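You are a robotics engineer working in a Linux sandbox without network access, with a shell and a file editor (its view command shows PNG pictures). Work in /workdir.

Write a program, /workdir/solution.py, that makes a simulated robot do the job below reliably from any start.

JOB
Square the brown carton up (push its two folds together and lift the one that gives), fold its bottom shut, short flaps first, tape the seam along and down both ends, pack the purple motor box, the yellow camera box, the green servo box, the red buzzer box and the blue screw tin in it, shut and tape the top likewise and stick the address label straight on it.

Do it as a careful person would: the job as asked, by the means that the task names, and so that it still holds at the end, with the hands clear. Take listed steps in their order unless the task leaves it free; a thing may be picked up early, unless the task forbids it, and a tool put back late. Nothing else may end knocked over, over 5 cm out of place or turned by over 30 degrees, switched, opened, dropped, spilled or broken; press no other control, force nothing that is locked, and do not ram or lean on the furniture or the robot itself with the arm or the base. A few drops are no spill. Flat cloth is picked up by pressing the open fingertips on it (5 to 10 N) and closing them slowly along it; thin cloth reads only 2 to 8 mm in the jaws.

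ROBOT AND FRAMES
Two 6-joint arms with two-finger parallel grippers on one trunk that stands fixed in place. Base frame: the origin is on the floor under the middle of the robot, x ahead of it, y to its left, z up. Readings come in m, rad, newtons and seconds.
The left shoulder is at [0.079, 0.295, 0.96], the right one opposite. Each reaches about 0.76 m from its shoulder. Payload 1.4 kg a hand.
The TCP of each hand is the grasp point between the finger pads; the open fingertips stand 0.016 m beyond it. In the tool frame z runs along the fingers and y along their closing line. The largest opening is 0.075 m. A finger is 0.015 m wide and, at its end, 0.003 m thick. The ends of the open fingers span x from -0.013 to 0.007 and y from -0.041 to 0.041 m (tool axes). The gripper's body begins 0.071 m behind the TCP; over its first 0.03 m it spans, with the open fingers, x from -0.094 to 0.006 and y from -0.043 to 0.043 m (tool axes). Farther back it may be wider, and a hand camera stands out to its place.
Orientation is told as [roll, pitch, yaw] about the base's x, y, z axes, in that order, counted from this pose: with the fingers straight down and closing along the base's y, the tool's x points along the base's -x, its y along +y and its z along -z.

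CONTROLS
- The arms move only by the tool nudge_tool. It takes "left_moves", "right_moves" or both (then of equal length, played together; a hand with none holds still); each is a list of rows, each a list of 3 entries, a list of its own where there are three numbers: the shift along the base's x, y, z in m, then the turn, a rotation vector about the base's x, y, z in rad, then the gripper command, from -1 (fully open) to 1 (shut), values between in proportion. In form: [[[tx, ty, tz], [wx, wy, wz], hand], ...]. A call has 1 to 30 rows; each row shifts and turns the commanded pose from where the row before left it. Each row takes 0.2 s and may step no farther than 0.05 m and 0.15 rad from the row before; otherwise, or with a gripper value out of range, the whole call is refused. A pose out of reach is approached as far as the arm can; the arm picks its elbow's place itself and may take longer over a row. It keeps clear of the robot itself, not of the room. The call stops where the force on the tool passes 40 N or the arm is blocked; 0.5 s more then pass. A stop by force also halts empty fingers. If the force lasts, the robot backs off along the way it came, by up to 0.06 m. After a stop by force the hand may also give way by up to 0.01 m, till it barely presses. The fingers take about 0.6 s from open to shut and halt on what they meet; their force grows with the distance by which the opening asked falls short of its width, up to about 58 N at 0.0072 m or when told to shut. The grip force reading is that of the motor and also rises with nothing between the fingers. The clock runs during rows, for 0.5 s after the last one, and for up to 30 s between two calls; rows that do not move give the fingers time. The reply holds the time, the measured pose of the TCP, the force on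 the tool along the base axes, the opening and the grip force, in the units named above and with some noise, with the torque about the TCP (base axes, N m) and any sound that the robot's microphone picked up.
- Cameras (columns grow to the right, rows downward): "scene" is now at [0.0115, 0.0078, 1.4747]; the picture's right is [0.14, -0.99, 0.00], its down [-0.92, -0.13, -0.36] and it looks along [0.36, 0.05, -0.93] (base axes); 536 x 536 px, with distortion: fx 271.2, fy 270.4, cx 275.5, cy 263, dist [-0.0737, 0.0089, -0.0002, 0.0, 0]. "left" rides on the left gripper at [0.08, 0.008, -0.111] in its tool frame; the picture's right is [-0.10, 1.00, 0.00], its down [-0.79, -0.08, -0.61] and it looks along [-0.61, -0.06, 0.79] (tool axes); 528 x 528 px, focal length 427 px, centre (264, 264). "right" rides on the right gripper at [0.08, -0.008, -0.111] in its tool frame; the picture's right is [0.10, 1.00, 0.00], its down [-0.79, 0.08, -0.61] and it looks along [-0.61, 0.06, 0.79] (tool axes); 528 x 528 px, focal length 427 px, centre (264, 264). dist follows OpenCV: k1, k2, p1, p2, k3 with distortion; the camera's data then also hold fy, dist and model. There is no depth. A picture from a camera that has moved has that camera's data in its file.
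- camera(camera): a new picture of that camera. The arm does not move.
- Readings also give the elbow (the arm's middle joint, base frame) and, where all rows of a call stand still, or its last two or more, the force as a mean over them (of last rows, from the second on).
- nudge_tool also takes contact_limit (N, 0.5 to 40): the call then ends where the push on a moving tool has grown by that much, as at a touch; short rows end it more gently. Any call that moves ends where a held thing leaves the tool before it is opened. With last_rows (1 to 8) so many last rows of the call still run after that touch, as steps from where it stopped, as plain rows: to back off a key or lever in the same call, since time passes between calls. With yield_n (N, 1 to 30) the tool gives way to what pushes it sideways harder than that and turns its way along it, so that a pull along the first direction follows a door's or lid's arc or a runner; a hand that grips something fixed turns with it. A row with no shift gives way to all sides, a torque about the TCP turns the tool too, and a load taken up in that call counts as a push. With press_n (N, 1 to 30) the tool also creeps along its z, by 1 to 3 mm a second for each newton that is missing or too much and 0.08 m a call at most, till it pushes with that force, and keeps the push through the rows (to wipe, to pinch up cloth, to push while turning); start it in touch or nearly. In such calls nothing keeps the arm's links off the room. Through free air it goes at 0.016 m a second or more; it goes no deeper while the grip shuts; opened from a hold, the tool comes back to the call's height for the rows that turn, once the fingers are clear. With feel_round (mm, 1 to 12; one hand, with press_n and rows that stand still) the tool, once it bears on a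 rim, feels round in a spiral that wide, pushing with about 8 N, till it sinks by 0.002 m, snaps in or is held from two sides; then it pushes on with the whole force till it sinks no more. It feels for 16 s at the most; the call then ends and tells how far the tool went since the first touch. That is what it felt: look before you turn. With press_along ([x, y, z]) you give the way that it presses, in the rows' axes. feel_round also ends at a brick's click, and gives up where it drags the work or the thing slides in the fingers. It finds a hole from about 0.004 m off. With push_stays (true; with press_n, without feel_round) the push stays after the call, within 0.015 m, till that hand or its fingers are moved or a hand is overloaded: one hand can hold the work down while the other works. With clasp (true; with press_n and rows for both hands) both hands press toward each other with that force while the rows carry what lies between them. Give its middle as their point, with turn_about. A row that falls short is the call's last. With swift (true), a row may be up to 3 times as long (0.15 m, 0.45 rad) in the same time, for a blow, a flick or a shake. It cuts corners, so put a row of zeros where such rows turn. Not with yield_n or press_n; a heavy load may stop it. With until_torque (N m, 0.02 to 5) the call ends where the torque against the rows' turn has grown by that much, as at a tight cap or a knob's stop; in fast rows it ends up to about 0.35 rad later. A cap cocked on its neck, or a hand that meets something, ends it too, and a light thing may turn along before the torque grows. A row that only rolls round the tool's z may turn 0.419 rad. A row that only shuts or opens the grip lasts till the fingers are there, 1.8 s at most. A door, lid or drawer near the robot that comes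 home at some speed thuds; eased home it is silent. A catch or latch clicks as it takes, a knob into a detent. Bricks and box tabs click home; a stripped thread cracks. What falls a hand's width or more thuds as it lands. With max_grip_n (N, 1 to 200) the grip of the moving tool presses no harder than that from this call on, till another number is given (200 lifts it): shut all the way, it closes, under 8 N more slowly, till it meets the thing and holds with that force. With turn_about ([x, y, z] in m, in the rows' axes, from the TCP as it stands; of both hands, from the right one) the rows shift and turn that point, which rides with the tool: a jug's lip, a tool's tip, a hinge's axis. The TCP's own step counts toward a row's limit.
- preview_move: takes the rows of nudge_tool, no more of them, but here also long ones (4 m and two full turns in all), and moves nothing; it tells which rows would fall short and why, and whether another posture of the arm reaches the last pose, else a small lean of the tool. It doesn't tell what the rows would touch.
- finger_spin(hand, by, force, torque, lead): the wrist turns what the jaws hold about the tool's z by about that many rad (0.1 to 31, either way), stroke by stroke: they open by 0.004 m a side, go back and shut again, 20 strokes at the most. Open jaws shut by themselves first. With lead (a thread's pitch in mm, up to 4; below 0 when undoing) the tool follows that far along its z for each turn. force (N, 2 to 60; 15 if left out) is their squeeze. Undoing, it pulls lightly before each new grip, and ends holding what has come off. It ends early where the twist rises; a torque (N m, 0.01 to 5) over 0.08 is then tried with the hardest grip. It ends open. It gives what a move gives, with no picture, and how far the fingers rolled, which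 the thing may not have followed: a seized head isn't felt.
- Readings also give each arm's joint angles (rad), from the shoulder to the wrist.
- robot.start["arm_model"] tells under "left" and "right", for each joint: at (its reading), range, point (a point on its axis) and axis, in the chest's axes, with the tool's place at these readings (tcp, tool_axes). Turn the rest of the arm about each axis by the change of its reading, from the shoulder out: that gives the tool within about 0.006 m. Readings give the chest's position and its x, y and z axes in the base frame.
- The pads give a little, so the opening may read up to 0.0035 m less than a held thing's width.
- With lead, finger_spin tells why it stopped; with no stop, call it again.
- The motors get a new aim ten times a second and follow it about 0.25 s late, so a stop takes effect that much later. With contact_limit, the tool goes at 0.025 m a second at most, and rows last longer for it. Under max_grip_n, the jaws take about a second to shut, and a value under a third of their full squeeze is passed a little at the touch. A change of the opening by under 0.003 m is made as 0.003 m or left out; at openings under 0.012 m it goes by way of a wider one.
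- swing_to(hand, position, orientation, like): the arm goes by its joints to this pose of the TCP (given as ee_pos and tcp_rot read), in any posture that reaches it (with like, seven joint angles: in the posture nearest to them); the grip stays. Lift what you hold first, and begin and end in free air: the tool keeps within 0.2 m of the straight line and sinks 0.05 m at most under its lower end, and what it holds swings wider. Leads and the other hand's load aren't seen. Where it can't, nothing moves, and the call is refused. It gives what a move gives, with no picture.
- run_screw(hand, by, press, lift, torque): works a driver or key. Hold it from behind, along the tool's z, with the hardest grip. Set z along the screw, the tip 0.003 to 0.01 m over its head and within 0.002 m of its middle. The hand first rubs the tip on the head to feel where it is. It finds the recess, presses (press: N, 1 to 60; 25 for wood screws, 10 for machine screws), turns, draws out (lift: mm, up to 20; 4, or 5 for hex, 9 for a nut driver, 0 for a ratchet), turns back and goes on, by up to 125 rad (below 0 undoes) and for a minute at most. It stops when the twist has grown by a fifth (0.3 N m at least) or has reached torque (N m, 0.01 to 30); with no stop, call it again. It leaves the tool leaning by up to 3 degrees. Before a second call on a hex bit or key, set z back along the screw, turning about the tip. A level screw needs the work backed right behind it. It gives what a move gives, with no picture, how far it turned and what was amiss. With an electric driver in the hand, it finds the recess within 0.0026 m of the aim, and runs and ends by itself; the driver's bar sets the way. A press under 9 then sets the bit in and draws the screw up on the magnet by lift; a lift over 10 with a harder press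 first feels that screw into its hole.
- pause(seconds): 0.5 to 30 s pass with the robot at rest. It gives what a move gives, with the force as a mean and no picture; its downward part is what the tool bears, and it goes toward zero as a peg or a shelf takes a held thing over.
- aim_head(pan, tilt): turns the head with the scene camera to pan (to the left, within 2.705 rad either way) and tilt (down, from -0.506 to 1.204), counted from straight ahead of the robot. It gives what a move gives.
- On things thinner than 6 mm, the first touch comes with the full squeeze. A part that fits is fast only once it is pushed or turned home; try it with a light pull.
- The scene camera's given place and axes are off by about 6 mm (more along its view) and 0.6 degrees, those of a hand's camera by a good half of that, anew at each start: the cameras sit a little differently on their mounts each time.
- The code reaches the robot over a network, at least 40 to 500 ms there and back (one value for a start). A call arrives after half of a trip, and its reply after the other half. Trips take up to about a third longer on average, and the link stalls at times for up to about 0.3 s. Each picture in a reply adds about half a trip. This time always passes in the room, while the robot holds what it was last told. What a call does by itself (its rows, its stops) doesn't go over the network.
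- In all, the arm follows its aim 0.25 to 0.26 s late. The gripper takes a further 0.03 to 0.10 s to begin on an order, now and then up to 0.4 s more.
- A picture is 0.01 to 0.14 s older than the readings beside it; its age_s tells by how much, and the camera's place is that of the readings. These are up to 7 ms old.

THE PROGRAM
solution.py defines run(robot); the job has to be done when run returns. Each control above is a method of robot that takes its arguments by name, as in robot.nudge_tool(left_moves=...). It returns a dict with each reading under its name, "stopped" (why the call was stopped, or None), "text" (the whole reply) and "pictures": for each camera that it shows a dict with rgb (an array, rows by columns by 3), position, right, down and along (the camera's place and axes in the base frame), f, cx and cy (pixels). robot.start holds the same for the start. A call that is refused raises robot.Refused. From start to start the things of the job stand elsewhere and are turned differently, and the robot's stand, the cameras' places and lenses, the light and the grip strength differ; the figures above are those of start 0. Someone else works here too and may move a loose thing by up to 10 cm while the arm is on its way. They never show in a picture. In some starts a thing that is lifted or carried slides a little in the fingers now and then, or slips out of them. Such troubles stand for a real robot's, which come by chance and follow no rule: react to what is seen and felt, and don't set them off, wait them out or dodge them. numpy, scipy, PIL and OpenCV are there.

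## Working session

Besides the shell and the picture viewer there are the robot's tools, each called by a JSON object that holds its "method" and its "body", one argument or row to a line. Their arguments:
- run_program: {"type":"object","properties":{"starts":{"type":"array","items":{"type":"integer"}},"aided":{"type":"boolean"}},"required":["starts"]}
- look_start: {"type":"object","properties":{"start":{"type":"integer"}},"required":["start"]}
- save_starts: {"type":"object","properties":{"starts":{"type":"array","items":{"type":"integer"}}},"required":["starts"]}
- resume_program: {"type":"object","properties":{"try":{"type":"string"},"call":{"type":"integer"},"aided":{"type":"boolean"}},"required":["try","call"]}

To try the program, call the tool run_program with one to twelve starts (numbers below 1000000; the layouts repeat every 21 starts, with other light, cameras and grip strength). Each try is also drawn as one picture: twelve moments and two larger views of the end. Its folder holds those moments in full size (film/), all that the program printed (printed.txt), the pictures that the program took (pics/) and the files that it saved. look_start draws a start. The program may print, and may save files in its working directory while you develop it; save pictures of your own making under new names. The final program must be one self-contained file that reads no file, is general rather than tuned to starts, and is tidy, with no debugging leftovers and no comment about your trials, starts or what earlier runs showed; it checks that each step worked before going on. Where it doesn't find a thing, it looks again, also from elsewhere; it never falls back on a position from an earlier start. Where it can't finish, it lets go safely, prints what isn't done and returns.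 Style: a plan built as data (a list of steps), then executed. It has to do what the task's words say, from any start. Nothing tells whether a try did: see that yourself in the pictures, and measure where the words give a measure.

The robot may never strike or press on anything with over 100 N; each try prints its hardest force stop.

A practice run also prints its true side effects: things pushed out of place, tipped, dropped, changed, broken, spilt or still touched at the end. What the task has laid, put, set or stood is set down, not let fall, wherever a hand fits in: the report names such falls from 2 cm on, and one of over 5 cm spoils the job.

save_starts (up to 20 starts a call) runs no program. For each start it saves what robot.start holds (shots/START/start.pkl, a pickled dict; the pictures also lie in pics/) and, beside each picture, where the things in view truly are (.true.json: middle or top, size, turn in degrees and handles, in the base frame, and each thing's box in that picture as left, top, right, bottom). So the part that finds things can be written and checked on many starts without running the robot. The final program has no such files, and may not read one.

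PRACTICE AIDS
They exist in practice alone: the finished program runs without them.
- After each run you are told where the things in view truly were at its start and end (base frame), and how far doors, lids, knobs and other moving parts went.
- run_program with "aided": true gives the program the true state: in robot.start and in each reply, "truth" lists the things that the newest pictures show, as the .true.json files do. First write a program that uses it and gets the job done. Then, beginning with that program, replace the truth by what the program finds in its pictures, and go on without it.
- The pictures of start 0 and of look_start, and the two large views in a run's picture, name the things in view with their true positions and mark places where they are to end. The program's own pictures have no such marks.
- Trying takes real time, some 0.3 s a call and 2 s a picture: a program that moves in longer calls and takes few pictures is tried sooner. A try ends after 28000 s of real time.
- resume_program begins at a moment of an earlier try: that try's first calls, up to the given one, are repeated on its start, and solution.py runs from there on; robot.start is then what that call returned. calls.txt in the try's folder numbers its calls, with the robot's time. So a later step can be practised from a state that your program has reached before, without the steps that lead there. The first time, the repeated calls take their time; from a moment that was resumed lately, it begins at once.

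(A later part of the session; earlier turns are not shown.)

{"method": "run_program", "body": {
  "starts": [49,31,36,38],
  "aided": true
}}

```text
start 49: the program ran to its end; ended at 4167 s after 2128 calls; force stops 0; side effects: none; picture: runs/100_start49/film.png
truly, at the start (base frame, m): purple motor box middle [0.495, 0.318, 0.764], turned -114.0 degrees; brown carton inside top [0.515, 0.149, 0.818], turned -107.0 degrees; yellow camera box middle [0.535, -0.198, 0.758], turned 83.0 degrees; green servo box middle [0.419, -0.129, 0.757], turned -23.0 degrees; red buzzer box middle [0.475, 0.447, 0.753], turned 17.0 degrees; blue screw tin middle [0.673, -0.146, 0.756], turned -75.0 degrees; address label middle [0.593, 0.375, 0.815], turned -99.0 degrees; red tape gun middle [0.58, -0.314, 0.769], turned 2.0 degrees
truly, at the end (base frame, m): brown carton middle [0.436, -0.061, 0.787], turned 155.0 degrees; address label middle [0.49, 0.036, 0.836], turned -114.0 degrees; red tape gun middle [0.583, -0.316, 0.769], turned 2.0 degrees; label feeder middle [0.619, 0.371, 0.777], turned -99.0 degrees
truly, parts that move: brown carton left bottom flap turns from 90 (shut) to 0 (open) degrees: 0 at the start, 0 to 172 on the way, 89.7 at the end; brown carton front bottom flap turns from 90 (shut) to 0 (open) degrees: 0 at the start, -0.5 to 90.4 on the way, 90 at the end; brown carton left wall turns from 90 (shut) to 0 (open) degrees: 2 at the start, 2 to 122.9 on the way, 89.8 at the end; brown carton back bottom flap turns from 90 (shut) to 0 (open) degrees: 0 at the start, -18.2 to 90.4 on the way, 90 at the end; brown carton back wall turns from 90 (shut) to 0 (open) degrees: 178 at the start, 45 to 178 on the way,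 90.1 at the end; brown carton right wall turns from 90 (shut) to 0 (open) degrees: 2 at the start, 2 to 135 on the way, 89.8 at the end; brown carton left top flap turns from 90 (shut) to 0 (open) degrees: 0 at the start, -62.5 to 136.5 on the way, 89.6 at the end; brown carton back top flap turns from 90 (shut) to 0 (open) degrees: 0 at the start, 0 to 90.3 on the way, 89.2 at the end
k88 fl[  3 -28  -2 -30] | true 0.435,0.013,0.787,-87 up1.00 RT-32 LT-30 RW88 LW88
[14] c1844 3608s cpu4 pack the green servo b: mine 0.439,0.011,92 sk88 fl[  3 -28  -2 -30] | true 0.436,0.013,0.787,-87 up1.00 BT1 RT-32 LT-30 BW92 RW88 RB90 BB90 FB90
   see 1846 mine 0.440,0.011,92 sk88 fl[  3 -29  -2 -30] | true 0.435,0.013,0.787,-87 up1.00 RT-32 LT-30 RW88 LW88
[15] c1866 3652s cpu4 pack the yellow camera: mine 0.440,0.011,93 sk88 fl[  3 -29  -2 -30] | true 0.436,0.014,0.787,-87 up1.00 BT1 LT-30 RT-32 BW92 RW88 LW88 BB90
   see 1868 mine 0.440,0.011,92 sk88 fl[  3 -29  -3 -30] | true 0.435,0.013,0.787,-87 up1.00 RT-32 LT-30 RW88 LW88
[16] c1888 3694s cpu3 pack the purple motor : mine 0.440,0.011,92 sk88 fl[  3 -29  -3 -30] | true 0.435,0.013,0.787,-87 up1.00 BT1 LT-30 RT-32 BW92 RW88 LW88 FB90 BB90
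   see 1890 mine 0.440,0.011,92 sk88 fl[  3 -29  -3 -30] | true 0.435,0.013,0.787,-87 up1.00 RT-32 LT-30 RW88 LW88
   see 1911 mine 0.439,0.011,92 sk88 fl[ 2 88 -2 83] | true 0.435,0.013,0.787,-87 up1.00 RT83 LT83 RW88 LW88
[17] c1911 3758s cpu3 fold the top's short f: mine 0.439,0.011,92 sk88 fl[ 2 88 -2 83] | true 0.435,0.013,0.787,-87 up1.00 RT83 LT83 RW88 LW88
   see 1911 mine 0.439,0.011,92 sk88 fl[ 2 87 -2 82] | true 0.435,0.013,0.787,-87 up1.00 RT83 LT83 RW88 LW88
   see 1922 mine 0.484,-0.003,155 sk87 fl[ 0 83 -1 81] | true 0.482,-0.001,0.788,-23 up1.00 FT-1
[18] c1922 3787s cpu2 turn the carton for ta: mine 0.484,-0.003,155 sk87 fl[ 0 83 -1 81] | true 0.482,-0.001,0.788,-23 up1.00 FT-1
   see 1922 mine 0.484,-0.003,155 sk87 fl[ 0 81 -1 81] | true 0.482,-0.001,0.788,-23 up1.00 FT-1
   see 1940 mine 0.485,-0.004,156 sk89 fl[45 79 45 85] | true [0.451, -0.072] 336 FT47
[19] c1940 3818s cpu3 fold the top's long fl: mine 0.485,-0.004,156 sk89 fl[45 79 45 85] | true [0.451, -0.072] 336 FT47
   see 1940 mine 0.485,-0.004,156 sk89 fl[45 77 44 85] | true [0.451, -0.072] 336 FT47
   ! 2007 ['tape_seam:2624', 'run_tape:2610']  ['snap']
   see 2023 mine 0.471,0.007,155 sk89 fl[84 76 86 80] | true [0.435, -0.061] 335 RT90
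[20] c2023 3978s cpu7 tape the top: mine 0.471,0.007,155 sk89 fl[90 90 90 90] | true [0.435, -0.061] 335 RT90
[21] c2108 4134s cpu2 stick the label on: mine 0.472,0.006,155 sk89 fl[90 90 90 90] | true [0.436, -0.061] 335 
[22] c2128 4167s cpu2 put the tape gun back: mine 0.472,0.006,155 sk89 fl[90 90 90 90] | true [0.436, -0.061] 335 
[23] c2128 4167s cpu0 take the hands clear: mine 0.472,0.006,155 sk89 fl[90 90 90 90] | true [0.436, -0.061] 335

start 31: the program ran to its end; ended at 1372 s after 800 calls; force stops 0; side effects: none; picture: runs/100_start31/film.png
truly, at the start (base frame, m): brown carton middle [0.497, 0.051, 0.742], turned -87.0 degrees; purple motor box middle [0.367, 0.221, 0.764], turned -31.0 degrees; brown carton inside top [0.457, 0.049, 0.818], turned -87.0 degrees; yellow camera box middle [0.463, -0.271, 0.758], turned 50.0 degrees; green servo box middle [0.341, -0.229, 0.757], turned -28.0 degrees; red buzzer box middle [0.385, 0.333, 0.753], turned 98.0 degrees; blue screw tin middle [0.574, -0.303, 0.756], turned 79.0 degrees; address label middle [0.519, 0.254, 0.815], turned -69.0 degrees; brown carton left bottom flap middle [0.415, 0.082, 0.748], turned to 0.0 degrees (shut 90.0, open 0.0); brown carton back bottom flap middle [0.42, -0.103, 0.751], turned to 0.0 degrees (shut 90.0, open 0.0); brown carton front bottom flap middle [0.413, 0.047, 0.742], turned to 0.0 degrees (shut 90.0, open 0.0); brown carton left wall middle [0.495, 0.086, 0.748], turned to 2.0 degrees (shut 90.0, open 0.0); label feeder middle [0.543, 0.263, 0.777], turned -69.0 degrees; brown carton back wall middle [0.504, -0.099, 0.751], turned to 178.0 degrees (shut 90.0, open 0.0); brown carton left top flap middle [0.575, 0.09, 0.748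], turned to 0.0 degrees (shut 90.0, open 0.0); brown carton front top flap middle [0.581, 0.055, 0.742], turned to 0.0 degrees (shut 90.0, open 0.0)
truly, at the end (base frame, m): brown carton middle [0.516, -0.05, 0.787], turned -179.0 degrees; address label middle [0.466, 0.028, 0.835], turned -112.0 degrees; red tape gun middle [0.521, -0.412, 0.769], turned -1.0 degrees; label feeder middle [0.543, 0.263, 0.777], turned -69.0 degrees; brown carton back wall middle [0.514, 0.104, 0.787], turned to 90.2 degrees (shut 90.0, open 0.0)
truly, parts that move: brown carton left bottom flap turns from 90 (shut) to 0 (open) degrees: 0 at the start, -1.3 to 172 on the way, 89.7 at the end; brown carton back bottom flap turns from 90 (shut) to 0 (open) degrees: 0 at the start, -12.3 to 90.4 on the way, 90 at the end; brown carton front bottom flap turns from 90 (shut) to 0 (open) degrees: 0 at the start, -1.8 to 90.4 on the way, 90 at the end; brown carton left wall turns from 90 (shut) to 0 (open) degrees: 2 at the start, 2 to 133.7 on the way, 89.8 at the end; brown carton back wall turns from 90 (shut) to 0 (open) degrees: 178 at the start, 46.3 to 178 on the way, 90.2 at the end; brown carton left top flap turns from 90 (shut) to 0 (open) degrees: 0 at the start, -64.3 to 136.4 on the way, 90 at the end; brown carton front top flap turns from 90 (shut) to 0 (open) degrees: 0 at the start, -1.5 to 90.3 on the way, 90.1 at the end; brown carton back top flap turns from 90 (shut) to 0 (open) degrees: 0 at the start, 0 to 90.3 on the way, 90.1 at the end
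sk87 fl[  1 -30  -2 -32] | true 0.446,-0.011,0.787,-89 up1.00 LT-30 RT-32 FT-1 RW87 LW87
[15] c519 920s cpu4 pack the yellow camera: mine 0.441,-0.010,90 sk87 fl[  1 -30  -2 -32] | true 0.446,-0.009,0.787,-89 up1.00 BT1 FT-1 LT-30 RT-32 BW93 RW87 LW87 BB90
   see 521 mine 0.441,-0.009,90 sk87 fl[  1 -30  -2 -32] | true 0.446,-0.011,0.787,-89 up1.00 LT-30 RT-32 FT-1 RW87 LW87
[16] c542 956s cpu3 pack the purple motor : mine 0.441,-0.010,90 sk87 fl[  1 -30  -2 -32] | true 0.446,-0.010,0.787,-89 up1.00 FT-1 BT1 LT-30 RT-32 BW93 RW87 LW87 FB90
   see 544 mine 0.441,-0.009,90 sk87 fl[  1 -30  -2 -32] | true 0.446,-0.011,0.787,-89 up1.00 LT-30 RT-32 FT-1 RW87 LW87
   see 565 mine 0.440,-0.009,90 sk87 fl[ 0 88 -1 82] | true 0.445,-0.010,0.787,-89 up1.00 LT83 RT83 FT-1 RW87 LW87
[17] c565 1012s cpu3 fold the top's short f: mine 0.440,-0.009,90 sk87 fl[ 0 88 -1 82] | true 0.445,-0.010,0.787,-89 up1.00 LT83 RT83 FT-1 RW87 LW87
   see 565 mine 0.440,-0.009,90 sk87 fl[ 0 86 -1 81] | true 0.445,-0.010,0.787,-89 up1.00 LT83 RT83 FT-1 RW87 LW87
   see 576 mine 0.454,-0.001,155 sk87 fl[-1 82 -1 80] | true 0.461,-0.001,0.788,-23 up1.00 FT-1 RT83
[18] c576 1037s cpu3 turn the carton for ta: mine 0.454,-0.001,155 sk87 fl[-1 82 -1 80] | true 0.461,-0.001,0.788,-23 up1.00 FT-1 RT83
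   see 576 mine 0.454,-0.001,155 sk87 fl[-1 80 -1 80] | true 0.461,-0.001,0.788,-23 up1.00 FT-1 RT83
   see 594 mine 0.454,-0.001,157 sk89 fl[43 79 42 84] | true 0.461,-0.003,0.788,-23 up1.00 FT45 BT46 RT87
   see 612 mine 0.454,-0.001,157 sk89 fl[46 77 45 85] | true 0.460,-0.002,0.788,-23 up1.00 FT48 BT49
[19] c612 1086s cpu5 fold the top's long fl: mine 0.454,-0.001,157 sk89 fl[46 77 45 85] | true 0.460,-0.002,0.788,-23 up1.00 FT48 BT49
   see 612 mine 0.454,-0.001,157 sk89 fl[46 77 45 85] | true 0.460,-0.002,0.788,-23 up1.00 FT48 BT49
   ! 679 ['tape_seam:2624', 'run_tape:2610']  ['rip, snap']
   see 695 mine 0.446,0.005,156 sk89 fl[83 75 85 79] | true [0.421, -0.066] 337 RT90
[20] c695 1217s cpu8 tape the top: mine 0.446,0.005,156 sk89 fl[90 90 90 90] | true [0.421, -0.066] 337 RT90
   ! 706 ['lay_label:2693', 'follow:549']  ['thud']
The label is not straight.
[21] c780 1347s cpu5 stick the label on: mine 0.511,0.028,180 sk89 fl[90 90 90 90] | true [0.516, -0.05] 1 BW90
[22] c800 1372s cpu2 put the tape gun back: mine 0.511,0.028,180 sk89 fl[90 90 90 90] | true [0.516, -0.05] 1 BW90
[23] c800 1372s cpu0 take the hands clear: mine 0.511,0.028,180 sk89 fl[90 90 90 90] | true [0.516, -0.05] 1 BW90

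start 36: the program ran to its end; ended at 661 s after 374 calls; force stops 0; side effects: none; picture: runs/100_start36/film.png
truly, at the start (base frame, m): brown carton middle [0.462, 0.116, 0.742], turned -99.0 degrees; purple motor box middle [0.362, 0.415, 0.764], turned -114.0 degrees; brown carton inside top [0.423, 0.122, 0.818], turned -99.0 degrees; yellow camera box middle [0.45, -0.195, 0.758], turned -102.0 degrees; green servo box middle [0.354, -0.178, 0.757], turned -127.0 degrees; red buzzer box middle [0.383, 0.304, 0.753], turned -80.0 degrees; blue screw tin middle [0.655, -0.151, 0.756], turned 81.0 degrees; address label middle [0.501, 0.329, 0.815], turned -80.0 degrees; brown carton left bottom flap middle [0.389, 0.163, 0.748], turned to 0.0 degrees (shut 90.0, open 0.0); brown carton front bottom flap middle [0.379, 0.129, 0.742], turned to 0.0 degrees (shut 90.0, open 0.0); brown carton left wall middle [0.468, 0.15, 0.748], turned to 2.0 degrees (shut 90.0, open 0.0); brown carton back bottom flap middle [0.355, -0.019, 0.751], turned to 0.0 degrees (shut 90.0, open 0.0); label feeder middle [0.527, 0.333, 0.777], turned -80.0 degrees; brown carton back wall middle [0.438, -0.032, 0.751], turned to 178.0 degrees (shut 90.0, open 0.0); brown carton left top flap middle [0.547, 0.137, 0.748], turned to 0.0 degrees (shut 90.0, open 0.0); brown carton front top flap middle [0.545, 0.102, 0.742], turned to 0.0 degrees (shut 90.0, open 0.0)
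truly, at the end (base frame, m): brown carton middle [0.424, -0.067, 0.861], turned -23.0 degrees; purple motor box middle [0.362, 0.415, 0.764], turned -114.0 degrees; brown carton inside top [0.453, 0.004, 0.901], turned -23.0 degrees; yellow camera box middle [0.343, -0.27, 0.758], turned -84.0 degrees; green servo box middle [0.422, -0.274, 0.757], turned -86.0 degrees; red buzzer box middle [0.395, 0.329, 0.753], turned -84.0 degrees; blue screw tin middle [0.655, -0.151, 0.756], turned 81.0 degrees; address label middle [0.501, 0.329, 0.815], turned -80.0 degrees; label feeder middle [0.527, 0.333, 0.777], turned -80.0 degrees; red tape gun middle [0.534, -0.367, 0.769], turned 55.0 degrees; brown carton front bottom flap middle [0.435, -0.041, 0.934], turned to 45.7 degrees (shut 90.0, open 0.0); brown carton back bottom flap middle [0.478, 0.047, 0.934], turned to 46.2 degrees (shut 90.0, open 0.0); brown carton left wall middle [0.353, 0.046, 0.861], turned to 87.4 degrees (shut 90.0, open 0.0); brown carton left bottom flap middle [0.388, 0.03, 0.9], turned to 95.2 degrees (shut 90.0, open 0.0); brown carton back wall middle [0.489, 0.073, 0.861], turned to 92.6 degrees (shut 90.0, open 0.0); brown carton front top flap middle [0.424, -0.067, 0.778], turned to -0.3 degrees (shut 90.0, open 0.0)
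truly, parts that move: brown carton left bottom flap turns from 90 (shut) to 0 (open) degrees: 0 at the start, -0.2 to 172 on the way, 95.2 at the end; brown carton front bottom flap turns from 90 (shut) to 0 (open) degrees: 0 at the start, -1.1 to 90.4 on the way, 45.7 at the end; brown carton left wall turns from 90 (shut) to 0 (open) degrees: 2 at the start, 2 to 134.5 on the way, 87.4 at the end; brown carton back bottom flap turns from 90 (shut) to 0 (open) degrees: 0 at the start, -9.7 to 90.4 on the way, 46.2 at the end; brown carton back wall turns from 90 (shut) to 0 (open) degrees: 178 at the start, 45.5 to 178 on the way, 92.6 at the end; brown carton left top flap turns from 90 (shut) to 0 (open) degrees: 0 at the start, 0 to 0 on the way, 0 at the end; brown carton front top flap turns from 90 (shut) to 0 (open) degrees: 0 at the start, -0.7 to 1.4 on the way, -0.3 at the end; brown carton back top flap turns from 90 (shut) to 0 (open) degrees: 0 at the start, 0 to 1.3 on the way, 1 at the end
93 fl[-2 94  1 94] | true 0.453,0.031,0.861,89 up-1.00 RW87 LW87 LB95 RB95
[4] c314 565s cpu6 fold the bottom's shor: mine 0.452,0.026,89 sk93 fl[-2 94  1 94] | true 0.453,0.031,0.861,89 up-1.00 RW87 LW87 LB95 RB95
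[5] c332 588s cpu3 lay the tape gun ready: mine 0.453,0.026,89 sk93 fl[-2 94  1 94] | true 0.453,0.031,0.861,89 up-1.00 RW87 LW87 RB95 LB95
   see 334 mine 0.452,0.026,89 sk92 fl[-2 93  1 93] | true 0.453,0.031,0.861,89 up-1.00 RW87 LW87 LB95 RB95
   see 345 mine 0.455,-0.003,157 sk92 fl[-1 94 -1 91] | true 0.454,0.001,0.861,157 up-1.00 BW93 LW87 FB-1 LB95
[6] c345 613s cpu3 turn the carton for ta: mine 0.455,-0.003,157 sk92 fl[-1 94 -1 91] | true 0.454,0.001,0.861,157 up-1.00 BW93 LW87 FB-1 LB95
   see 345 mine 0.455,-0.003,157 sk92 fl[ 0 94 -1 90] | true 0.454,0.001,0.861,157 up-1.00 BW93 LW87 FB-1 LB95
   see 363 mine 0.457,-0.002,157 sk92 fl[45 94 45 90] | true 0.457,0.002,0.862,156 up-1.00 BW93 LW87 FB46 BB46 LB95
[7] c363 638s cpu4 fold the bottom's long: mine 0.457,-0.002,157 sk92 fl[45 94 45 90] | true 0.457,0.002,0.862,156 up-1.00 BW93 LW87 FB46 BB46 LB95
   see 363 mine 0.457,-0.002,157 sk92 fl[45 94 44 90] | true 0.457,0.002,0.862,156 up-1.00 BW93 LW87 FB46 BB46 LB95
   ! 371 ['tape_seam:2623', 'take_gun:2392'] stopped in row 7 (right hand): the held thing left the tool; the comma 
   T 371 the tape gun slipped out of the fingers ['take_gun:2393', 'measure_grip:2347', 'check_gun:2342']
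tape the bottom: the tape gun slipped out of the fingers
   see 374 mine 0.457,-0.002,157 sk92 fl[45 94 44 90] | true 0.456,0.003,0.861,156 up-1.00 BW93 LW87 FB46 BB46 LB95
   T 374 no pose of the hand has the reach and the room ['tape_seam:2623', 'take_gun:2381']
tape the bottom: no pose of the hand has the reach and the room
   see 374 mine 0.457,-0.002,157 sk92 fl[45 94 44 90] | true 0.456,0.003,0.861,156 up-1.00 BW93 LW87 FB46 BB46 LB95
   T 374 no pose of the hand has the reach and the room ['tape_seam:2623', 'take_gun:2381']
tape the bottom: no pose of the hand has the reach and the room
   see 374 mine 0.457,-0.002,157 sk92 fl[45 94 44 90] | true 0.456,0.003,0.861,156 up-1.00 BW93 LW87 FB46 BB46 LB95
   T 374 no pose of the hand has the reach and the room ['tape_seam:2623', 'take_gun:2381']
tape the bottom: no pose of the hand has the reach and the room
[8] c374 661s cpu10 tape the bottom: mine 0.457,-0.002,157 sk92 fl[45 94 44 90] | true 0.456,0.003,0.861,156 up-1.00 BW93 LW87 FB46 BB46 LB95
FAILED no pose of the hand has the reach and the room

start 38: the program ran to its end; ended at 1595 s after 773 calls; force stops 0; side effects: none; picture: runs/100_start38/film.png
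truly, at the start (base frame, m): brown carton middle [0.492, 0.076, 0.742], turned -84.0 degrees; purple motor box middle [0.424, 0.27, 0.764], turned -73.0 degrees; brown carton inside top [0.453, 0.072, 0.818], turned -84.0 degrees; yellow camera box middle [0.499, -0.22, 0.758], turned -118.0 degrees; green servo box middle [0.396, -0.252, 0.757], turned 71.0 degrees; red buzzer box middle [0.451, 0.372, 0.753], turned 23.0 degrees; address label middle [0.591, 0.31, 0.815], turned -74.0 degrees; brown carton back bottom flap middle [0.425, -0.082, 0.751], turned to 0.0 degrees (shut 90.0, open 0.0); brown carton back wall middle [0.508, -0.073, 0.751], turned to 178.0 degrees (shut 90.0, open 0.0); brown carton front bottom flap middle [0.409, 0.067, 0.742], turned to 0.0 degrees (shut 90.0, open 0.0); brown carton left bottom flap middle [0.409, 0.103, 0.748], turned to 0.0 degrees (shut 90.0, open 0.0); brown carton left wall middle [0.488, 0.111, 0.748], turned to 2.0 degrees (shut 90.0, open 0.0); brown carton back top flap middle [0.592, -0.064, 0.751], turned to 0.0 degrees (shut 90.0, open 0.0); brown carton front top flap middle [0.575, 0.085, 0.742], turned to 0.0 degrees (shut 90.0, open 0.0); brown carton left top flap middle [0.568, 0.12, 0.748], turned to 0.0 degrees (shut 90.0, open 0.0)
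truly, at the end (base frame, m): brown carton middle [0.454, -0.062, 0.787], turned 158.0 degrees; address label middle [0.5, 0.039, 0.836], turned -112.0 degrees; label feeder middle [0.616, 0.317, 0.777], turned -74.0 degrees; red tape gun middle [0.642, -0.343, 0.769], turned 2.0 degrees
truly, parts that move: brown carton back bottom flap turns from 90 (shut) to 0 (open) degrees: 0 at the start, -17.8 to 90.4 on the way, 90 at the end; brown carton back wall turns from 90 (shut) to 0 (open) degrees: 178 at the start, 45 to 178 on the way, 90.2 at the end; brown carton front bottom flap turns from 90 (shut) to 0 (open) degrees: 0 at the start, -0.2 to 90.4 on the way, 90 at the end; brown carton left bottom flap turns from 90 (shut) to 0 (open) degrees: 0 at the start, -0.9 to 172 on the way, 89.7 at the end; brown carton left wall turns from 90 (shut) to 0 (open) degrees: 2 at the start, 2 to 135 on the way, 89.8 at the end; brown carton back top flap turns from 90 (shut) to 0 (open) degrees: 0 at the start, 0 to 89.6 on the way, 88.7 at the end; brown carton front top flap turns from 90 (shut) to 0 (open) degrees: 0 at the start, -0.1 to 90.3 on the way, 88.3 at the end; brown carton left top flap turns from 90 (shut) to 0 (open) degrees: 0 at the start, -66.4 to 136.5 on the way, 89.6 at the end
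435,0.034,90 sk88 fl[  3 -25  -1 -33] | true 0.435,0.036,0.787,-90 up1.00 RT-28 LT-32 FT1 RW88 LW88 RB90
[14] c489 1041s cpu4 pack the green servo b: mine 0.436,0.034,90 sk88 fl[  3 -25  -1 -33] | true 0.437,0.037,0.787,-89 up1.00 BT1 FT1 RT-28 LT-32 BW92 RW88 LW88 RB90 BB90 FB90
   see 491 mine 0.437,0.034,90 sk88 fl[  3 -25  -1 -33] | true 0.436,0.036,0.787,-90 up1.00 RT-28 LT-32 FT1 RW88 LW88
[15] c511 1085s cpu3 pack the yellow camera: mine 0.438,0.034,90 sk88 fl[  3 -25  -1 -33] | true 0.436,0.037,0.787,-89 up1.00 BT1 FT1 LT-32 RT-28 BW92 RW88 LW88 BB90
   see 513 mine 0.437,0.033,90 sk88 fl[  3 -25  -1 -33] | true 0.436,0.035,0.787,-90 up1.00 RT-28 LT-32 FT1 RW88 LW88
[16] c533 1127s cpu3 pack the purple motor : mine 0.437,0.033,90 sk88 fl[  3 -25  -1 -33] | true 0.437,0.036,0.787,-89 up1.00 FT1 BT1 LT-32 RT-28 BW92 RW88 LW88 FB90
   see 535 mine 0.437,0.033,90 sk88 fl[  3 -25  -1 -32] | true 0.436,0.035,0.787,-90 up1.00 RT-28 LT-32 FT1 RW88 LW88
   see 556 mine 0.437,0.033,90 sk88 fl[ 2 88 -1 84] | true 0.437,0.036,0.787,-90 up1.00 RT83 LT83 RW88 LW88
[17] c556 1190s cpu3 fold the top's short f: mine 0.437,0.033,90 sk88 fl[ 2 88 -1 84] | true 0.437,0.036,0.787,-90 up1.00 RT83 LT83 RW88 LW88
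   see 556 mine 0.437,0.033,90 sk87 fl[ 2 87 -1 84] | true 0.437,0.036,0.787,-90 up1.00 RT83 LT83 RW88 LW88
   see 567 mine 0.492,-0.000,157 sk87 fl[ 0 84  0 82] | true 0.494,0.002,0.788,-21 up1.00 
[18] c567 1218s cpu2 turn the carton for ta: mine 0.492,-0.000,157 sk87 fl[ 0 84  0 82] | true 0.494,0.002,0.788,-21 up1.00 
   see 567 mine 0.492,-0.000,157 sk87 fl[ 0 81  0 81] | true 0.494,0.002,0.788,-21 up1.00 
   see 585 mine 0.493,0.000,157 sk90 fl[44 78 43 84] | true [0.465, -0.068] 337 FT46
[19] c585 1248s cpu3 fold the top's long fl: mine 0.493,0.000,157 sk90 fl[44 78 43 84] | true [0.465, -0.068] 337 FT46
   see 585 mine 0.492,0.000,157 sk90 fl[43 76 43 85] | true [0.465, -0.068] 337 FT46
   ! 652 ['tape_seam:2624', 'run_tape:2610']  ['snap']
   see 668 mine 0.482,0.007,158 sk90 fl[85 75 85 81] | true [0.455, -0.061] 338 
[20] c668 1406s cpu7 tape the top: mine 0.482,0.007,158 sk90 fl[90 90 90 90] | true [0.455, -0.061] 338 
[21] c753 1562s cpu4 stick the label on: mine 0.482,0.007,158 sk90 fl[90 90 90 90] | true [0.454, -0.062] 338 
[22] c773 1594s cpu2 put the tape gun back: mine 0.482,0.007,158 sk90 fl[90 90 90 90] | true [0.454, -0.062] 338 
[23] c773 1594s cpu0 take the hands clear: mine 0.482,0.007,158 sk90 fl[90 90 90 90] | true [0.454, -0.062] 338
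```

```bash
cd /workdir; cat rep.sh; bash rep.sh 100 | cut -c1-220 | head -150
```

```text
for d in runs/$1_start*; do echo "== $d"; grep -v "^   see\|'snap'\|rip, snap" $d/printed.txt | awk '/^\[/{printf "%s%s ", $1,$3; next} {print "\n" substr($0,1,170)}' | grep -v '^$'; done
== runs/100_start31
   ! 8 ['get_ready:1507', 'travel:1317']  ["row 16 (row 16: the arm would meet the robot's body; short by 0.003 m and 0.105 rad)"]
   T 8 a move was cut short, out of reach ['get_ready:1507', 'travel:1317', 'go:522']
find the things and calibrate the arms: a move was cut short, out of reach
[0]132s 
   T 103 no room because of the yellow camera box and the blue screw tin ['square_up:1777', 'push_carton:1756', 'need_room:1304']
[1]360s [2]392s [3]412s 
   ! 221 ['fold_bottom_short_flaps:1961', 'crease_short_flap:1946'] stopped in row 2 (left hand): the held thing left the tool; the comman 
   ! 246 ['fold_bottom_short_flaps:1961', 'crease_short_flap:1946'] stopped in row 2 (right hand): the held thing left the tool; the comma 
[4]477s [5]502s [6]528s [7]553s [8]685s [9]718s [10]742s [11]766s [12]812s [13]848s [14]884s [15]920s [16]956s [17]1012s [18]1037s [19]1086s [20]1217s 
   ! 706 ['lay_label:2693', 'follow:549']  ['thud']
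The label is not straight.
[21]1347s [22]1372s [23]1372s 
== runs/100_start36
[0]116s 
   T 48 no room because of the yellow camera box ['square_up:1774', 'plan_opening:1585']
   T 154 no room because of the red buzzer box ['square_up:1777', 'push_carton:1756', 'need_room:1304']
   T 181 no room because of the green servo box ['square_up:1777', 'push_carton:1756', 'need_room:1304']
[1]450s [2]483s [3]502s [4]565s [5]588s [6]613s [7]638s 
   ! 371 ['tape_seam:2623', 'take_gun:2392'] stopped in row 7 (right hand): the held thing left the tool; the comma 
   T 371 the tape gun slipped out of the fingers ['take_gun:2393', 'measure_grip:2347', 'check_gun:2342']
tape the bottom: the tape gun slipped out of the fingers
   T 374 no pose of the hand has the reach and the room ['tape_seam:2623', 'take_gun:2381']
tape the bottom: no pose of the hand has the reach and the room
   T 374 no pose of the hand has the reach and the room ['tape_seam:2623', 'take_gun:2381']
tape the bottom: no pose of the hand has the reach and the room
   T 374 no pose of the hand has the reach and the room ['tape_seam:2623', 'take_gun:2381']
tape the bottom: no pose of the hand has the reach and the room
[8]661s 
FAILED no pose of the hand has the reach and the room
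== runs/100_start38
[0]138s 
   T 47 no room because of the yellow camera box ['square_up:1774', 'plan_opening:1585']
   T 113 no room because of the blue screw tin ['square_up:1777', 'push_carton:1756', 'need_room:1304']
[1]403s [2]439s [3]462s 
   ! 237 ['fold_bottom_short_flaps:1961', 'crease_short_flap:1946'] stopped in row 2 (right hand): the held thing left the tool; the comma 
[4]542s [5]575s [6]605s [7]636s [8]796s [9]835s [10]860s [11]888s [12]951s [13]993s [14]1041s [15]1085s [16]1127s [17]1190s [18]1218s [19]1248s [20]1406s [21]1562s [22]1594s [23]1594s 
== runs/100_start49
[0]122s 
   T 129 no room because of the purple motor box and the green servo box ['square_up:1778', 'slide_carton:1700', 'need_room:1304']
   T 602 the carton does not stay square ['square_up:1780']
square the carton up: the carton does not stay square
   T 1047 the carton does not stay square ['square_up:1780']
square the carton up: the carton does not stay square
   T 1450 no room because of the yellow camera box and the green servo box ['square_up:1777', 'push_carton:1756', 'need_room:1304']
[1]2970s [2]3007s [3]3031s 
   ! 1592 ['fold_bottom_short_flaps:1961', 'crease_short_flap:1946'] stopped in row 2 (right hand): the held thing left the tool; the comma 
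[4]3112s [5]3144s [6]3175s [7]3207s [8]3366s [9]3404s [10]3432s [11]3460s 
   T 1776 the blue screw tin is not where it was ['pack:2287', 'pick:2132', 'confirm:1421']
pack the blue screw tin: the blue screw tin is not where it was
[12]3525s [13]3565s [14]3608s [15]3652s [16]3694s [17]3758s [18]3787s [19]3818s [20]3978s [21]4134s [22]4167s [23]4167s 
```

```bash
cd /workdir && cat src/k_taping.py src/l_label.py
```

```text
# ---------------------------------------------------------------------------------------------------------------------
# The tape gun
# ---------------------------------------------------------------------------------------------------------------------

# The gun is moved about with the hand's camera towards its handle's end, but taping needs the camera towards the
# nose. The wrist can only take it that way once it has been laid down crosswise.
Grip = namedtuple('Grip', 'spot axes')                  # the TCP and the tool's axes in the gun's frame
GUN_WEIGHT, GUN_MIDDLE = 5.0, vec(0.02, 0, 0)
GUN_DROOP = vec(0.02, 0.0067, 0.0148, 0.461, 0.491, 0.762), vec(0.002, 0.008, 0.047)
GRIP_GIVE = 1 / 33                                      # rad per N m that the gun turns in the jaws
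HANDLE = 0.0217


def gun_grip(camera_side, pitch=20):
    return Grip(vec(-0.06, -0.017, -0.003), tool(leaning(X, pitch), camera_side * X))


def hand_on_gun(p, R, grip):
    return p + apply(R, grip.spot), R @ grip.axes


def hold_gun(cell, grip):
    cell.grip = grip
    cell.load['right'] = np.c_[(GUN_BALLS[:, :3] - grip.spot) @ grip.axes, GUN_BALLS[:, 3]]
    cell.rig.arms['right'].payload = GUN_WEIGHT, (GUN_MIDDLE - grip.spot) @ grip.axes
    cell.rig.renew_aim('right')


def drop_gun(cell, gun):
    cell.grip, cell.load['right'], cell.world.things[GUN] = None, NO_LOAD, gun
    cell.rig.arms['right'].payload = 0.0, np.zeros(3)
    cell.rig.renew_aim('right')


def held_gun(cell):
    """The pose of the gun in the hand."""
    (p, R), grip = cell.rig.pose('right'), cell.grip
    return at(p, R @ grip.axes.T, grip.spot)


def check_gun(cell):
    if cell.rig.opening('right') < HANDLE / 2:
        p, R = held_gun(cell)
        drop_gun(cell, Gun(level(p, bearing(R[:, 0]))))
        cell.lost.add(GUN)
        raise Trouble('the tape gun slipped out of the fingers')


def measure_grip(cell, *cameras):
    """Finds how the gun sits in the jaws."""
    check_gun(cell)
    (p, R), grip, screens = cell.rig.pose('right'), cell.grip, cell.world.screens()
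    pictures = [cell.rig.picture(camera) for camera in cameras]

    def changed(values):
        return Grip(grip.spot + values[:3], spin(values[3:]) @ grip.axes)

    def stage(values):
        return gun_solids(*at(p, R @ changed(values).axes.T, changed(values).spot)) + screens, pictures

    result = fit(stage, np.zeros(6), vec(0.006, 0.002, 0.006, 0.03, 0.09, 0.02), (1, 0.5, 0.2), (3, 2, 1.2))
    if result.match > 0.7 * GOOD_MATCH:
        hold_gun(cell, changed(result.values))


def gun_command(cell, pose, force=np.zeros(3)):
    """The command under which the hand with the gun rests at a pose while the roller is pushed with a force."""
    arm, grip = cell.rig.arms['right'], cell.grip
    q = arm.joints(*pose)
    require(np.isfinite(q).all(), 'a pose is out of reach')
    droop = GUN_DROOP[0] * arm.torques(q, GUN_DROOP[1] @ grip.axes, -Z)
    return arm.pose(q - droop - JOINT_GIVE * arm.torques(q, (ROLLER - grip.spot) @ grip.axes, force))


def gun_ways(gun, grip, heights):
    p, R = hand_on_gun(*gun.pose(), grip)
    return p + times(heights, Z), np.broadcast_to(R, (len(heights), 3, 3))


def take_gun(cell, grips, rest=None):
    """Takes the gun by its handle, with the best of some grips. It is to be laid down at rest, or where it was."""
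    cell.look(GUN)
    rig, gun, servo = cell.rig, cell.world[GUN], Servo(cell.rig)
    poses = [np.array(part) for part in zip(*(gun_ways(gun, grip, vec(0.07, 0.035, 0)) for grip in grips))]
    choice = best_of(cell.choose('right', poses, 0.05, 0.02 * np.arange(len(grips)), (GUN, BENCH)))
    cell.travel('right', choice.way[0], 0.05)
    way = cell.confirm(GUN, choice.way, 'right', 'scene')
    servo.follow('right', [way[1], way[2], way[2]], 0.02)
    if abs(rig.jaws('right', 0, max_grip_n=200) - HANDLE) > 0.005:
        rig.jaws('right', 0.05)
        rig.move({'right': way[0]})
        raise Trouble('the fingers missed the tape gun')
    gun = cell.world.things.pop(GUN)
    cell.gun_home, cell.gun_rest = cell.gun_home or gun, rest or gun
    hold_gun(cell, grips[choice.index])
    rig.move({'right': shifted(way[2], 0.1 * Z)}, 0.02, hold=1)
    measure_grip(cell, 'right', 'scene')


def lay_gun(cell):
    rig, servo, gun = cell.rig, Servo(cell.rig), cell.gun_rest
    way = [gun_command(cell, pose) for pose in zip(*gun_ways(gun, cell.grip, vec(0.09, 0.03, 0.003)))]
    try:
        cell.travel('right', way[0])
    finally:
        check_gun(cell)
    measure_grip(cell, 'right', 'scene')
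    way = list(zip(*gun_ways(gun, cell.grip, vec(0.04, 0.015, 0.001))))
    for pose in way:
        rig.move({'right': gun_command(cell, shifted(pose, servo.lead['right']))}, 0.012, hold=1)
        servo.lead['right'] -= 0.8 * (rig.pose('right')[0] - pose[0])
    rig.jaws('right', 0.05)
    drop_gun(cell, gun)
    rig.go({'right': shifted(way[-1], 0.08 * Z)}, step=0.025)


def crosswise_place(cell, home):
    """A place near its home where the gun can lie crosswise, in reach of both grips and out of the work's way."""
    world, arm = cell.world, cell.rig.arms['right']
    x, y, yaw = grid(np.arange(0.36, 0.62, 0.02), np.arange(-0.42, -0.24, 0.015), range(55, 111, 6))
    R = yawed(yaw)
    p = np.stack([x, y, 0 * x + TABLE + Gun.height], -1) - R @ ROLL
    margin = np.min([arm.reach(shifted(hand_on_gun(p, R, gun_grip(side)), z * Z)) for side in (1, -1) for z in (0, 0.1)], 0)
    support = np.minimum(world[BENCH].room(p + R @ ROLL) - 0.06, world[BENCH].room(p + R @ ROLLER) - 0.01)
    centres = p[:, None] + GUN_BALLS[:, :3] @ np.swapaxes(R, 1, 2)
    middle = level(work_spot(cell, TAPING_SPOT), p[0, 2])
    cost = (3 * np.maximum(0.25 - margin, 0) + 9 * (margin < 0.06) + 9 * (support < 0)
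            + 8 * np.maximum(0.2 - norm(centres - middle).min(1), 0) + 0.2 * norm(p - home.pose()[0]))
    for side in (1, -1):
        hands = arm.joints(*hand_on_gun(p, R, gun_grip(side))), cell.hand('right', 0.05)
        cost += 9 * ~(arm.gaps(*hands, world.boxes(BENCH, GUN, CARTON, *cell.items())).min(1) > 0.012)
    for name in set(world.things) - {BENCH, GUN, CARTON}:
        gap = box_gaps(centres, GUN_BALLS[:, 3], world[name].boxes()).min(1)
        cost += (gap < 0.008) * (0.5 if name in cell.items() else 9) + 4 * np.clip(0.04 - gap, 0, 0.04)
    require(cost.min() < 9, 'there is no place to lay the tape gun crosswise')
    return Gun(level(p[cost.argmin()], yaw[cost.argmin()]))


def carrying_grips():
    return [gun_grip(-1, pitch) for pitch in (20, 30, 10)]


def taping_grips():
    return [gun_grip(1, pitch) for pitch in (20, 15)]


def lay_gun_crosswise(cell):
    cell.look(GUN)
    if abs(wrap(cell.world[GUN].place[2] - 80)) > 35:
        cell.gun_rest = crosswise_place(cell, cell.gun_home or cell.world[GUN])
        cell.need_room(cell.gun_rest.balls(0.015))
        take_gun(cell, carrying_grips(), cell.gun_rest)
        lay_gun(cell)


def put_gun_back(cell):
    home = cell.gun_home
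    for attempt in range(4):
        cell.look(GUN)
        error = cell.world[GUN].place - home.place
        if norm(error[:2]) < 0.025 and abs(wrap(error[2])) < 12:
            return
        require(attempt < 3, 'the tape gun does not get back to its place')
        take_gun(cell, carrying_grips(), home)
        lay_gun(cell)


class Roller:
    """Guides the gun's roller in the middle plane of the carton and follows the faces that it feels. A point of its
    path is (s, z, tilt): along the seam towards the robot and up from the carton's middle, and the handle's slope."""

    def __init__(self, cell):
        self.cell, self.lead = cell, np.zeros(3)
        self.middle, self.along = cell.carton.pose()[0], cell.carton.side(-X)[2]

    def axes(self, tilt):
        nose, back = -cos(tilt) * self.along - sin(tilt) * Z, cos(tilt) * Z - sin(tilt) * self.along
        return np.array([nose, back, np.cross(nose, back)]).T

    def pose(self, s, z, tilt, shift=0.0):
        point, R = self.middle + s * self.along + z * Z + shift, self.axes(tilt)
        return hand_on_gun(point - R @ ROLLER, R, self.cell.grip)

    def give(self, tilt, force):
        """How far the roller yields to a force as the gun turns in the jaws."""
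        R = self.axes(tilt)
        lever = R @ (ROLLER - self.cell.grip.spot)
        return np.cross(R[:, 2], lever) * (R[:, 2] @ np.cross(lever, force)) * GRIP_GIVE

    def felt(self, normal):
        """The force on the roller, from how far the joints trail their command."""
        rig, grip, arm = self.cell.rig, self.cell.grip, self.cell.rig.arms['right']
        q, trust = rig.joints('right'), 1 / vec(2, 4, 4, 10, 10, 10)
        trail = q - arm.joints(*rig.aim['right']) - GUN_DROOP[0] * arm.torques(q, GUN_DROOP[1] @ grip.axes, -Z)
        per_newton = JOINT_GIVE * arm.torques(q, (ROLLER - grip.spot) @ grip.axes, normal) * trust
        return per_newton @ (trail * trust) / (per_newton @ per_newton)

    def go(self, s, z, tilt, face=0, force=0.0, left=None):
        """Moves to a point, pressing on a face: -90 is the far wall, 0 the top and 90 the near wall."""
        cell, normal = self.cell, self.along * sin(face) + Z * cos(face)
        pose = self.pose(s, z, tilt, self.lead - self.give(tilt, normal * force))
        try:
            cell.rig.go({'right': gun_command(cell, pose, normal * force), **({'left': left} if left else {})},
                        step=0.008, turn=0.05)
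        finally:
            check_gun(cell)
        p, R = held_gun(cell)
        miss = p + R @ ROLLER - (self.middle + s * self.along + z * Z)
        miss += self.give(tilt, normal * self.felt(normal)) if force else 0
        depth = normal * (normal @ miss) * (force > 0)
        self.lead = np.clip(self.lead - 0.6 * (miss - depth), -0.015, 0.015)
        if force >= 3:
            self.middle = self.middle + 0.7 * depth
            require(norm(miss) < 0.018, 'the roller has lost the carton')

    def round_edge(self, s, faces, tilt):
        for face in faces:
            self.go(s + 0.0135 * sin(face), 0.047 + 0.0135 * cos(face), tilt)

    def sweep(self, points, padding=0.0):
        """The balls of the right arm and the gun at some points of the path."""
        arm = self.cell.rig.arms['right']
        q = np.array([arm.joints(*self.pose(*point)) for point in points])
        require(arm.margin(q).min() > 0, 'the tape gun cannot reach the whole seam')
        return joined(arm.balls(q, np.vstack([hand_balls(HANDLE) + vec(0, 0, 0, padding), self.cell.load['right']])))


LEG = 0.006                                             # the roller's height on the walls at the ends of the tape
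FAR_WALL = [(-0.147, 0.015, 78), (-0.124, LEG, 78), (-0.103, 0.06, 76)]
NEAR_WALL = [(0.1, 0.058, 42), (0.124, 0.047, 40), (0.124, LEG, 38), (0.13, LEG, 62), (0.165, LEG, 62)]


def plan_flap_hold(cell, roller):
    """Waypoints for the left jaws to press both long flaps down, astride the seam."""
    s, pitch = options((0.03, 0.045, 0.06), (30, 20, 40))
    heights, widths = vec(0.115, 0.1, 0.085, 0.07, 0.058, 0.05, 0.047), vec(55, 55, 55, 47.5, 41.5, 37.5, 36) / 1000
    poses = at(roller.middle + times(s, roller.along) + times(heights, Z),
               tool(leaning(-roller.along, pitch), roller.along), vec(0.003, 0, 0.016))
    choice = best_of(cell.choose('left', poses, 0.055, 3 * s + 0.005 * np.abs(pitch - 30), (CARTON,),
                                 other=roller.sweep(FAR_WALL)))
    return [pose + (width,) for pose, width in zip(choice.way, widths)]


def plan_top_hold(cell, roller):
    """Waypoints for the left fingertips to press on the top, clear of the gun at the near wall."""
    arm, left = cell.rig.arms['left'], np.cross(roller.along, Z)
    s, pitch, swing, roll = options((-0.05, -0.03), range(10, 51, 10), range(-100, 1, 20), range(0, 360, 30))
    R = tool(leaning(yawed(swing) @ -roller.along, pitch), yawed(roll) @ roller.along)
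    poses = at(roller.middle + times(s, roller.along) + 0.035 * left + times(HALF[2] + vec(0.03, 0.008, 0), Z), R, 0.018 * Z)
    points, axes, p, _ = arm.chain(arm.joints(poses[0][:, -1], R[:, 0]))
    twist = np.nan_to_num(norm((np.cross(p[:, None] - points, Z) * axes).sum(-1)[:, 3:]))
    top = Box(roller.middle, yawed(bearing(roller.along)), HALF - 0.014 * Z)
    return best_of(cell.choose('left', poses, 0, 1.5 * twist, (CARTON,), [top], roller.sweep(NEAR_WALL, 0.035))).way


def run_tape(cell):
    """Rolls the tape up the far wall, along the seam and down the near wall, and cuts it there."""
    rig, roller, left_arm = cell.rig, Roller(cell), cell.rig.arms['left']
    along, press = roller.along, 4.5
    hold, pressed = plan_flap_hold(cell, roller), 0.018 * Z
    cell.travel('right', gun_command(cell, roller.pose(*FAR_WALL[0])))
    roller.go(-0.142, LEG, 78)
    measure_grip(cell, 'right', 'scene')
    cell.travel('left', hold[0])
    servo = Servo(rig)
    for pose in hold[:-1]:
        servo.go({'left': pose})
    down = shifted(hold[-1], level(servo.lead['left']))
    rig.go({'left': left_arm.pressing(down, 16 * Z, pressed)}, step=0.005, turn=0.03, hold=2)
    cell.expect_flap_pair(90)
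    cell.measure_carton(cell.pictures('scene', 'left', 'right'), 0.5)
    roller.middle = cell.carton.pose()[0]

    for force in press, press + 1.5:
        rig.sounds.clear()
        roller.go(-0.135, LEG, 78)
        roller.go(-0.128, LEG, 78)
        roller.go(-0.124, LEG, 78, -90, 1)
        roller.go(-0.124, LEG, 78, -90, force, left_arm.pressing(down, 16 * Z + (force - 1) * along, pressed))
        for z in (0.016, 0.026, 0.036, 0.04):
            roller.go(-0.124, z, 78, -90, force)
        roller.go(-0.126, 0.04, 78, left=left_arm.pressing(down, 10 * Z, pressed))
        if any('rip' in sound for sound in rig.sounds):
            break
    else:
        raise Trouble('the tape does not stick to the far wall')
    roller.round_edge(-HALF[0], (-90, -45, 0), 77)
    roller.go(-0.103, 0.059, 76)
    for s, force in ((-0.103, 2), (-0.103, press), (-0.095, press)):
        roller.go(s, 0.057, 76, 0, force)

    rig.go({'left': down}, step=0.008)
    aside = 0.025 * Z + 0.11 * np.cross(along, Z) + 0.04 * along
    rig.go({'left': [shifted(down, 0.02 * Z), shifted(down[:2], aside) + (0,)]}, step=0.02)
    for s in (-0.07, -0.04, -0.01, 0.02, 0.05, 0.08, 0.092):
        roller.go(s, 0.057, np.interp(s, (-0.1, 0.1), (74, 43)), 0, press)

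    over, close, down = plan_top_hold(cell, roller)
    cell.travel('left', over, 0)
    servo = Servo(rig)
    servo.go({'left': close})
    down = shifted(down, level(servo.lead['left']))
    rig.go({'left': down}, step=0.01)
    rig.go({'left': left_arm.pressing(down, 18 * Z, pressed)}, step=0.005, turn=0.03, hold=2)
    roller.go(0.103, 0.057, 41, 0, press)
    roller.go(0.103, 0.06, 41)
    roller.round_edge(HALF[0], (0, 45, 90), 38)
    roller.go(0.127, 0.037, 38)
    roller.go(0.124, 0.037, 38, 90, 1.5)
    roller.go(0.124, 0.037, 38, 90, press, left_arm.pressing(down, 18 * Z - 3 * along, pressed))
    for z in (0.026, 0.016, LEG):
        roller.go(0.124, z, 38, 90, press)
    for s, tilt in ((0.124, 46), (0.125, 54), (0.13, 62)):
        roller.go(s, LEG, tilt, 90, 2.9)
    rig.go({'right': shifted(rig.aim['right'], 0.04 * along), 'left': left_arm.pressing(down, 10 * Z, pressed)}, step=0.01)
    rig.go({'left': [down, over]}, step=0.01)


def tape_seam(cell):
    for attempt in range(3):
        lay_gun_crosswise(cell)
        cell.look(CARTON)
        if min(cell.carton.tape_shares(cell.see_carton(0.5, 0, 6))) > 0.7:
            cell.carton.flaps[1] = 90
            return
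        require(attempt < 2, 'the tape does not cover the seam and its ends')
        take_gun(cell, taping_grips())
        run_tape(cell)
        cell.park('left')
        lay_gun(cell)


# ---------------------------------------------------------------------------------------------------------------------
# The label
# ---------------------------------------------------------------------------------------------------------------------

LABEL_BITE = 0.018                                      # how far the fingertips reach over the label's free end
LABEL_ASIDE = 0.033                                     # from the seam to the label's middle


def label_axes(ahead, slope, swing, turn):
    """Tool axes with the jaws above and below a label that slopes down ahead; the fingers are swung in its plane."""
    down, across = times(cos(slope), ahead) - times(sin(slope), Z), np.cross(Z, ahead)
    return tool(times(cos(swing), down) + times(sin(swing), across),
                times(turn * cos(swing), across) - times(turn * sin(swing), down))


def plan_label(cell):
    """Waypoints for the left hand to pull the label off the feeder and to lay it on the carton."""
    (centre, A), carton = cell.world[FEEDER].pose(), cell.carton
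    inwards, ahead = -A[:, 0], carton.side(X)[2]
    slope, swing, turn, side = options((20, 28, 36), range(-60, 61, 15), (-1, 1), (1, -1))
    s = LABEL_BITE - LABEL[0] / 2 - vec(0.058, 0.038, 0.023, 0.01, 0, 0.002, 0.01, 0.023, 0.038, 0.048)
    z = vec(0.005, 0, 0, 0, 0, 0.012, 0.03, 0.055, 0.08, 0.12)
    taking = at(centre + times(s, inwards) + times(z, Z), label_axes(inwards, slope, swing, turn), TIP)
    z = vec(0.1, 0.08, 0.068, 0.055, 0.04, 0.025, 0.014, 0.007)
    s = np.r_[[-0.02] * 3, LABEL[0] / 2 - np.sqrt((LABEL[0] - LABEL_BITE) ** 2 - z[3:] ** 2)]
    s, z = np.r_[s, s[-1] - vec(0.008, 0.016, 0.025, 0.04, 0.06)], np.r_[z, 0.0146, 0.016, 0.018, 0.021, 0.05]
    middle = carton.pose()[0] + HALF[2] * Z + times(side * LABEL_ASIDE, np.cross(Z, ahead))
    laying = at(middle + times(s, ahead) + times(z, Z), label_axes(ahead, np.maximum(slope - 6, 22), swing, turn), TIP)
    poses = [np.concatenate([np.broadcast_to(part, taking[0].shape[:1] + (count,) + part.shape[2:])
                             for part, count in zip(pair, (10, len(s)))], 1) for pair in zip(taking, laying)]
    top = Box(*carton.pose(), HALF - 0.024 * Z)
    cost = 0.01 * slope + 0.003 * np.abs(swing) + 0.03 * (turn - side)
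    choice = best_of(cell.choose('left', poses, 0.03, cost, (FEEDER, CARTON), [top]))
    return choice.way[:10], choice.way[10:], middle[choice.index, 0], ahead


def plan_dabs(cell, hand, points, ahead, swings, other=None):
    """A choice of waypoints for the fingertips: over, close to and on each of some points on the carton."""
    across = np.cross(Z, ahead)
    pitch, swing, turn = options((10, 20, 30, 40), swings, (1, -1))
    R = tool(leaning(yawed(swing) @ across, pitch), times(turn, across))
    poses = at((points[:, None] + times(vec(0.022, 0.008, 0), Z)).reshape(-1, 3), R, TIP + 0.002 * Z)
    top = Box(*cell.carton.pose(), HALF - 0.022 * Z)
    return cell.choose(hand, poses, 0, 0.003 * pitch, (CARTON,), [top], other, 0.02)


def dab(cell, hand, way):
    """Presses the fingertips on a point."""
    servo = Servo(cell.rig)
    servo.go({hand: way[1]}, step=0.02)
    servo.lead[hand] = level(servo.lead[hand])
    servo.press({hand: way[2:]}, {hand: 8 * Z}, step=0.006, hold=1)


def lay_label(cell, taking, laying, middle, ahead):
    """The left hand lays the label down, far end first; the right one presses it on before the left one lets go."""
    rig, servo = cell.rig, Servo(cell.rig)
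    holding = rig.arms['left'].balls(rig.arms['left'].joints(*laying[7]), hand_balls(0.014))
    dabs = best_of(plan_dabs(cell, 'right', middle + times(vec(0.038, 0.005), ahead), ahead, range(0, 360, 30),
                             other=holding)).way
    cell.travel('left', taking[0], 0.032)
    taking = cell.confirm(FEEDER, taking, 'left', 'scene')
    servo.follow('left', taking[:5], 0.008)
    rig.jaws('left', 0, max_grip_n=200)
    servo.follow('left', taking[5:], 0.008)
    cell.expect(FEEDER, loaded=False)
    R = laying[0][1]
    cell.load['left'] = np.array([np.r_[TIP + (s * ahead + y * np.cross(Z, ahead) + z * Z) @ R, 0.02]
                                  for y in (-0.02, 0.02) for s, z in ((0.02, -0.012), (0.06, -0.045))])
    cell.travel('left', laying[0])
    cell.load['left'], servo = NO_LOAD, Servo(rig)
    servo.follow('left', laying[1:8], 0.008)
    cell.travel('right', dabs[0], 0)
    dab(cell, 'right', dabs[:3])
    rig.go({'right': [dabs[1], dabs[0]]}, step=0.02)
    dab(cell, 'right', dabs[3:])
    rig.jaws('left', 0.014)
    servo.follow('left', laying[8:], 0.008)
    rig.go({'right': [dabs[4], dabs[3]]}, step=0.02)


def press_label(cell, label):
    """Presses the label on, spot by spot, since rubbing would drag the carton along."""
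    middle, R = label.pose()
    across = np.tile((0.026, 0, -0.026, -0.026, 0, 0.026), 3)[:15]
    points = middle + np.c_[np.linspace(0.049, -0.049, 15), across, [-0.001] * 15] @ R.T
    choice = best_of(*(plan_dabs(cell, hand, points, R[:, 0], (0, 180)) for hand in SIDE))
    hand, way = choice.hand, choice.way
    cell.travel(hand, way[0], 0)
    for i in range(0, len(way), 3):
        dab(cell, hand, way[i:i + 3])
        cell.rig.go({hand: [way[i]] + way[i + 3:i + 4]}, step=0.015)


def find_label(cell):
    cell.look(CARTON)
    middle, R = cell.carton.pose()
    places = [level(middle + side * LABEL_ASIDE * R[:, 1], cell.carton.place[2]) for side in (1, -1)]
    label, result = max((cell.world.refine(CARTON, Label(place), cell.pictures('scene'), 2) for place in places),
                        key=lambda pair: pair[1].match)
    require(result.match > GOOD_MATCH, 'the label is not on the carton')
    return label


def stick_label(cell):
    cell.look(CARTON)
    feeder, result = cell.world.refine(FEEDER, cell.world[FEEDER].changed(loaded=True), cell.pictures('scene'))
    if result.match > GOOD_MATCH:
        cell.world.things[FEEDER] = feeder
        lay_label(cell, *plan_label(cell))
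    label = find_label(cell)
    for _ in range(2):
        press_label(cell, label)
        before, label = label, find_label(cell)
        if norm(label.place[:2] - before.place[:2]) < 0.012:
            break
    if abs(wrap(label.place[2] - cell.carton.place[2], 180)) > 8:
        print('The label is not straight.')
```

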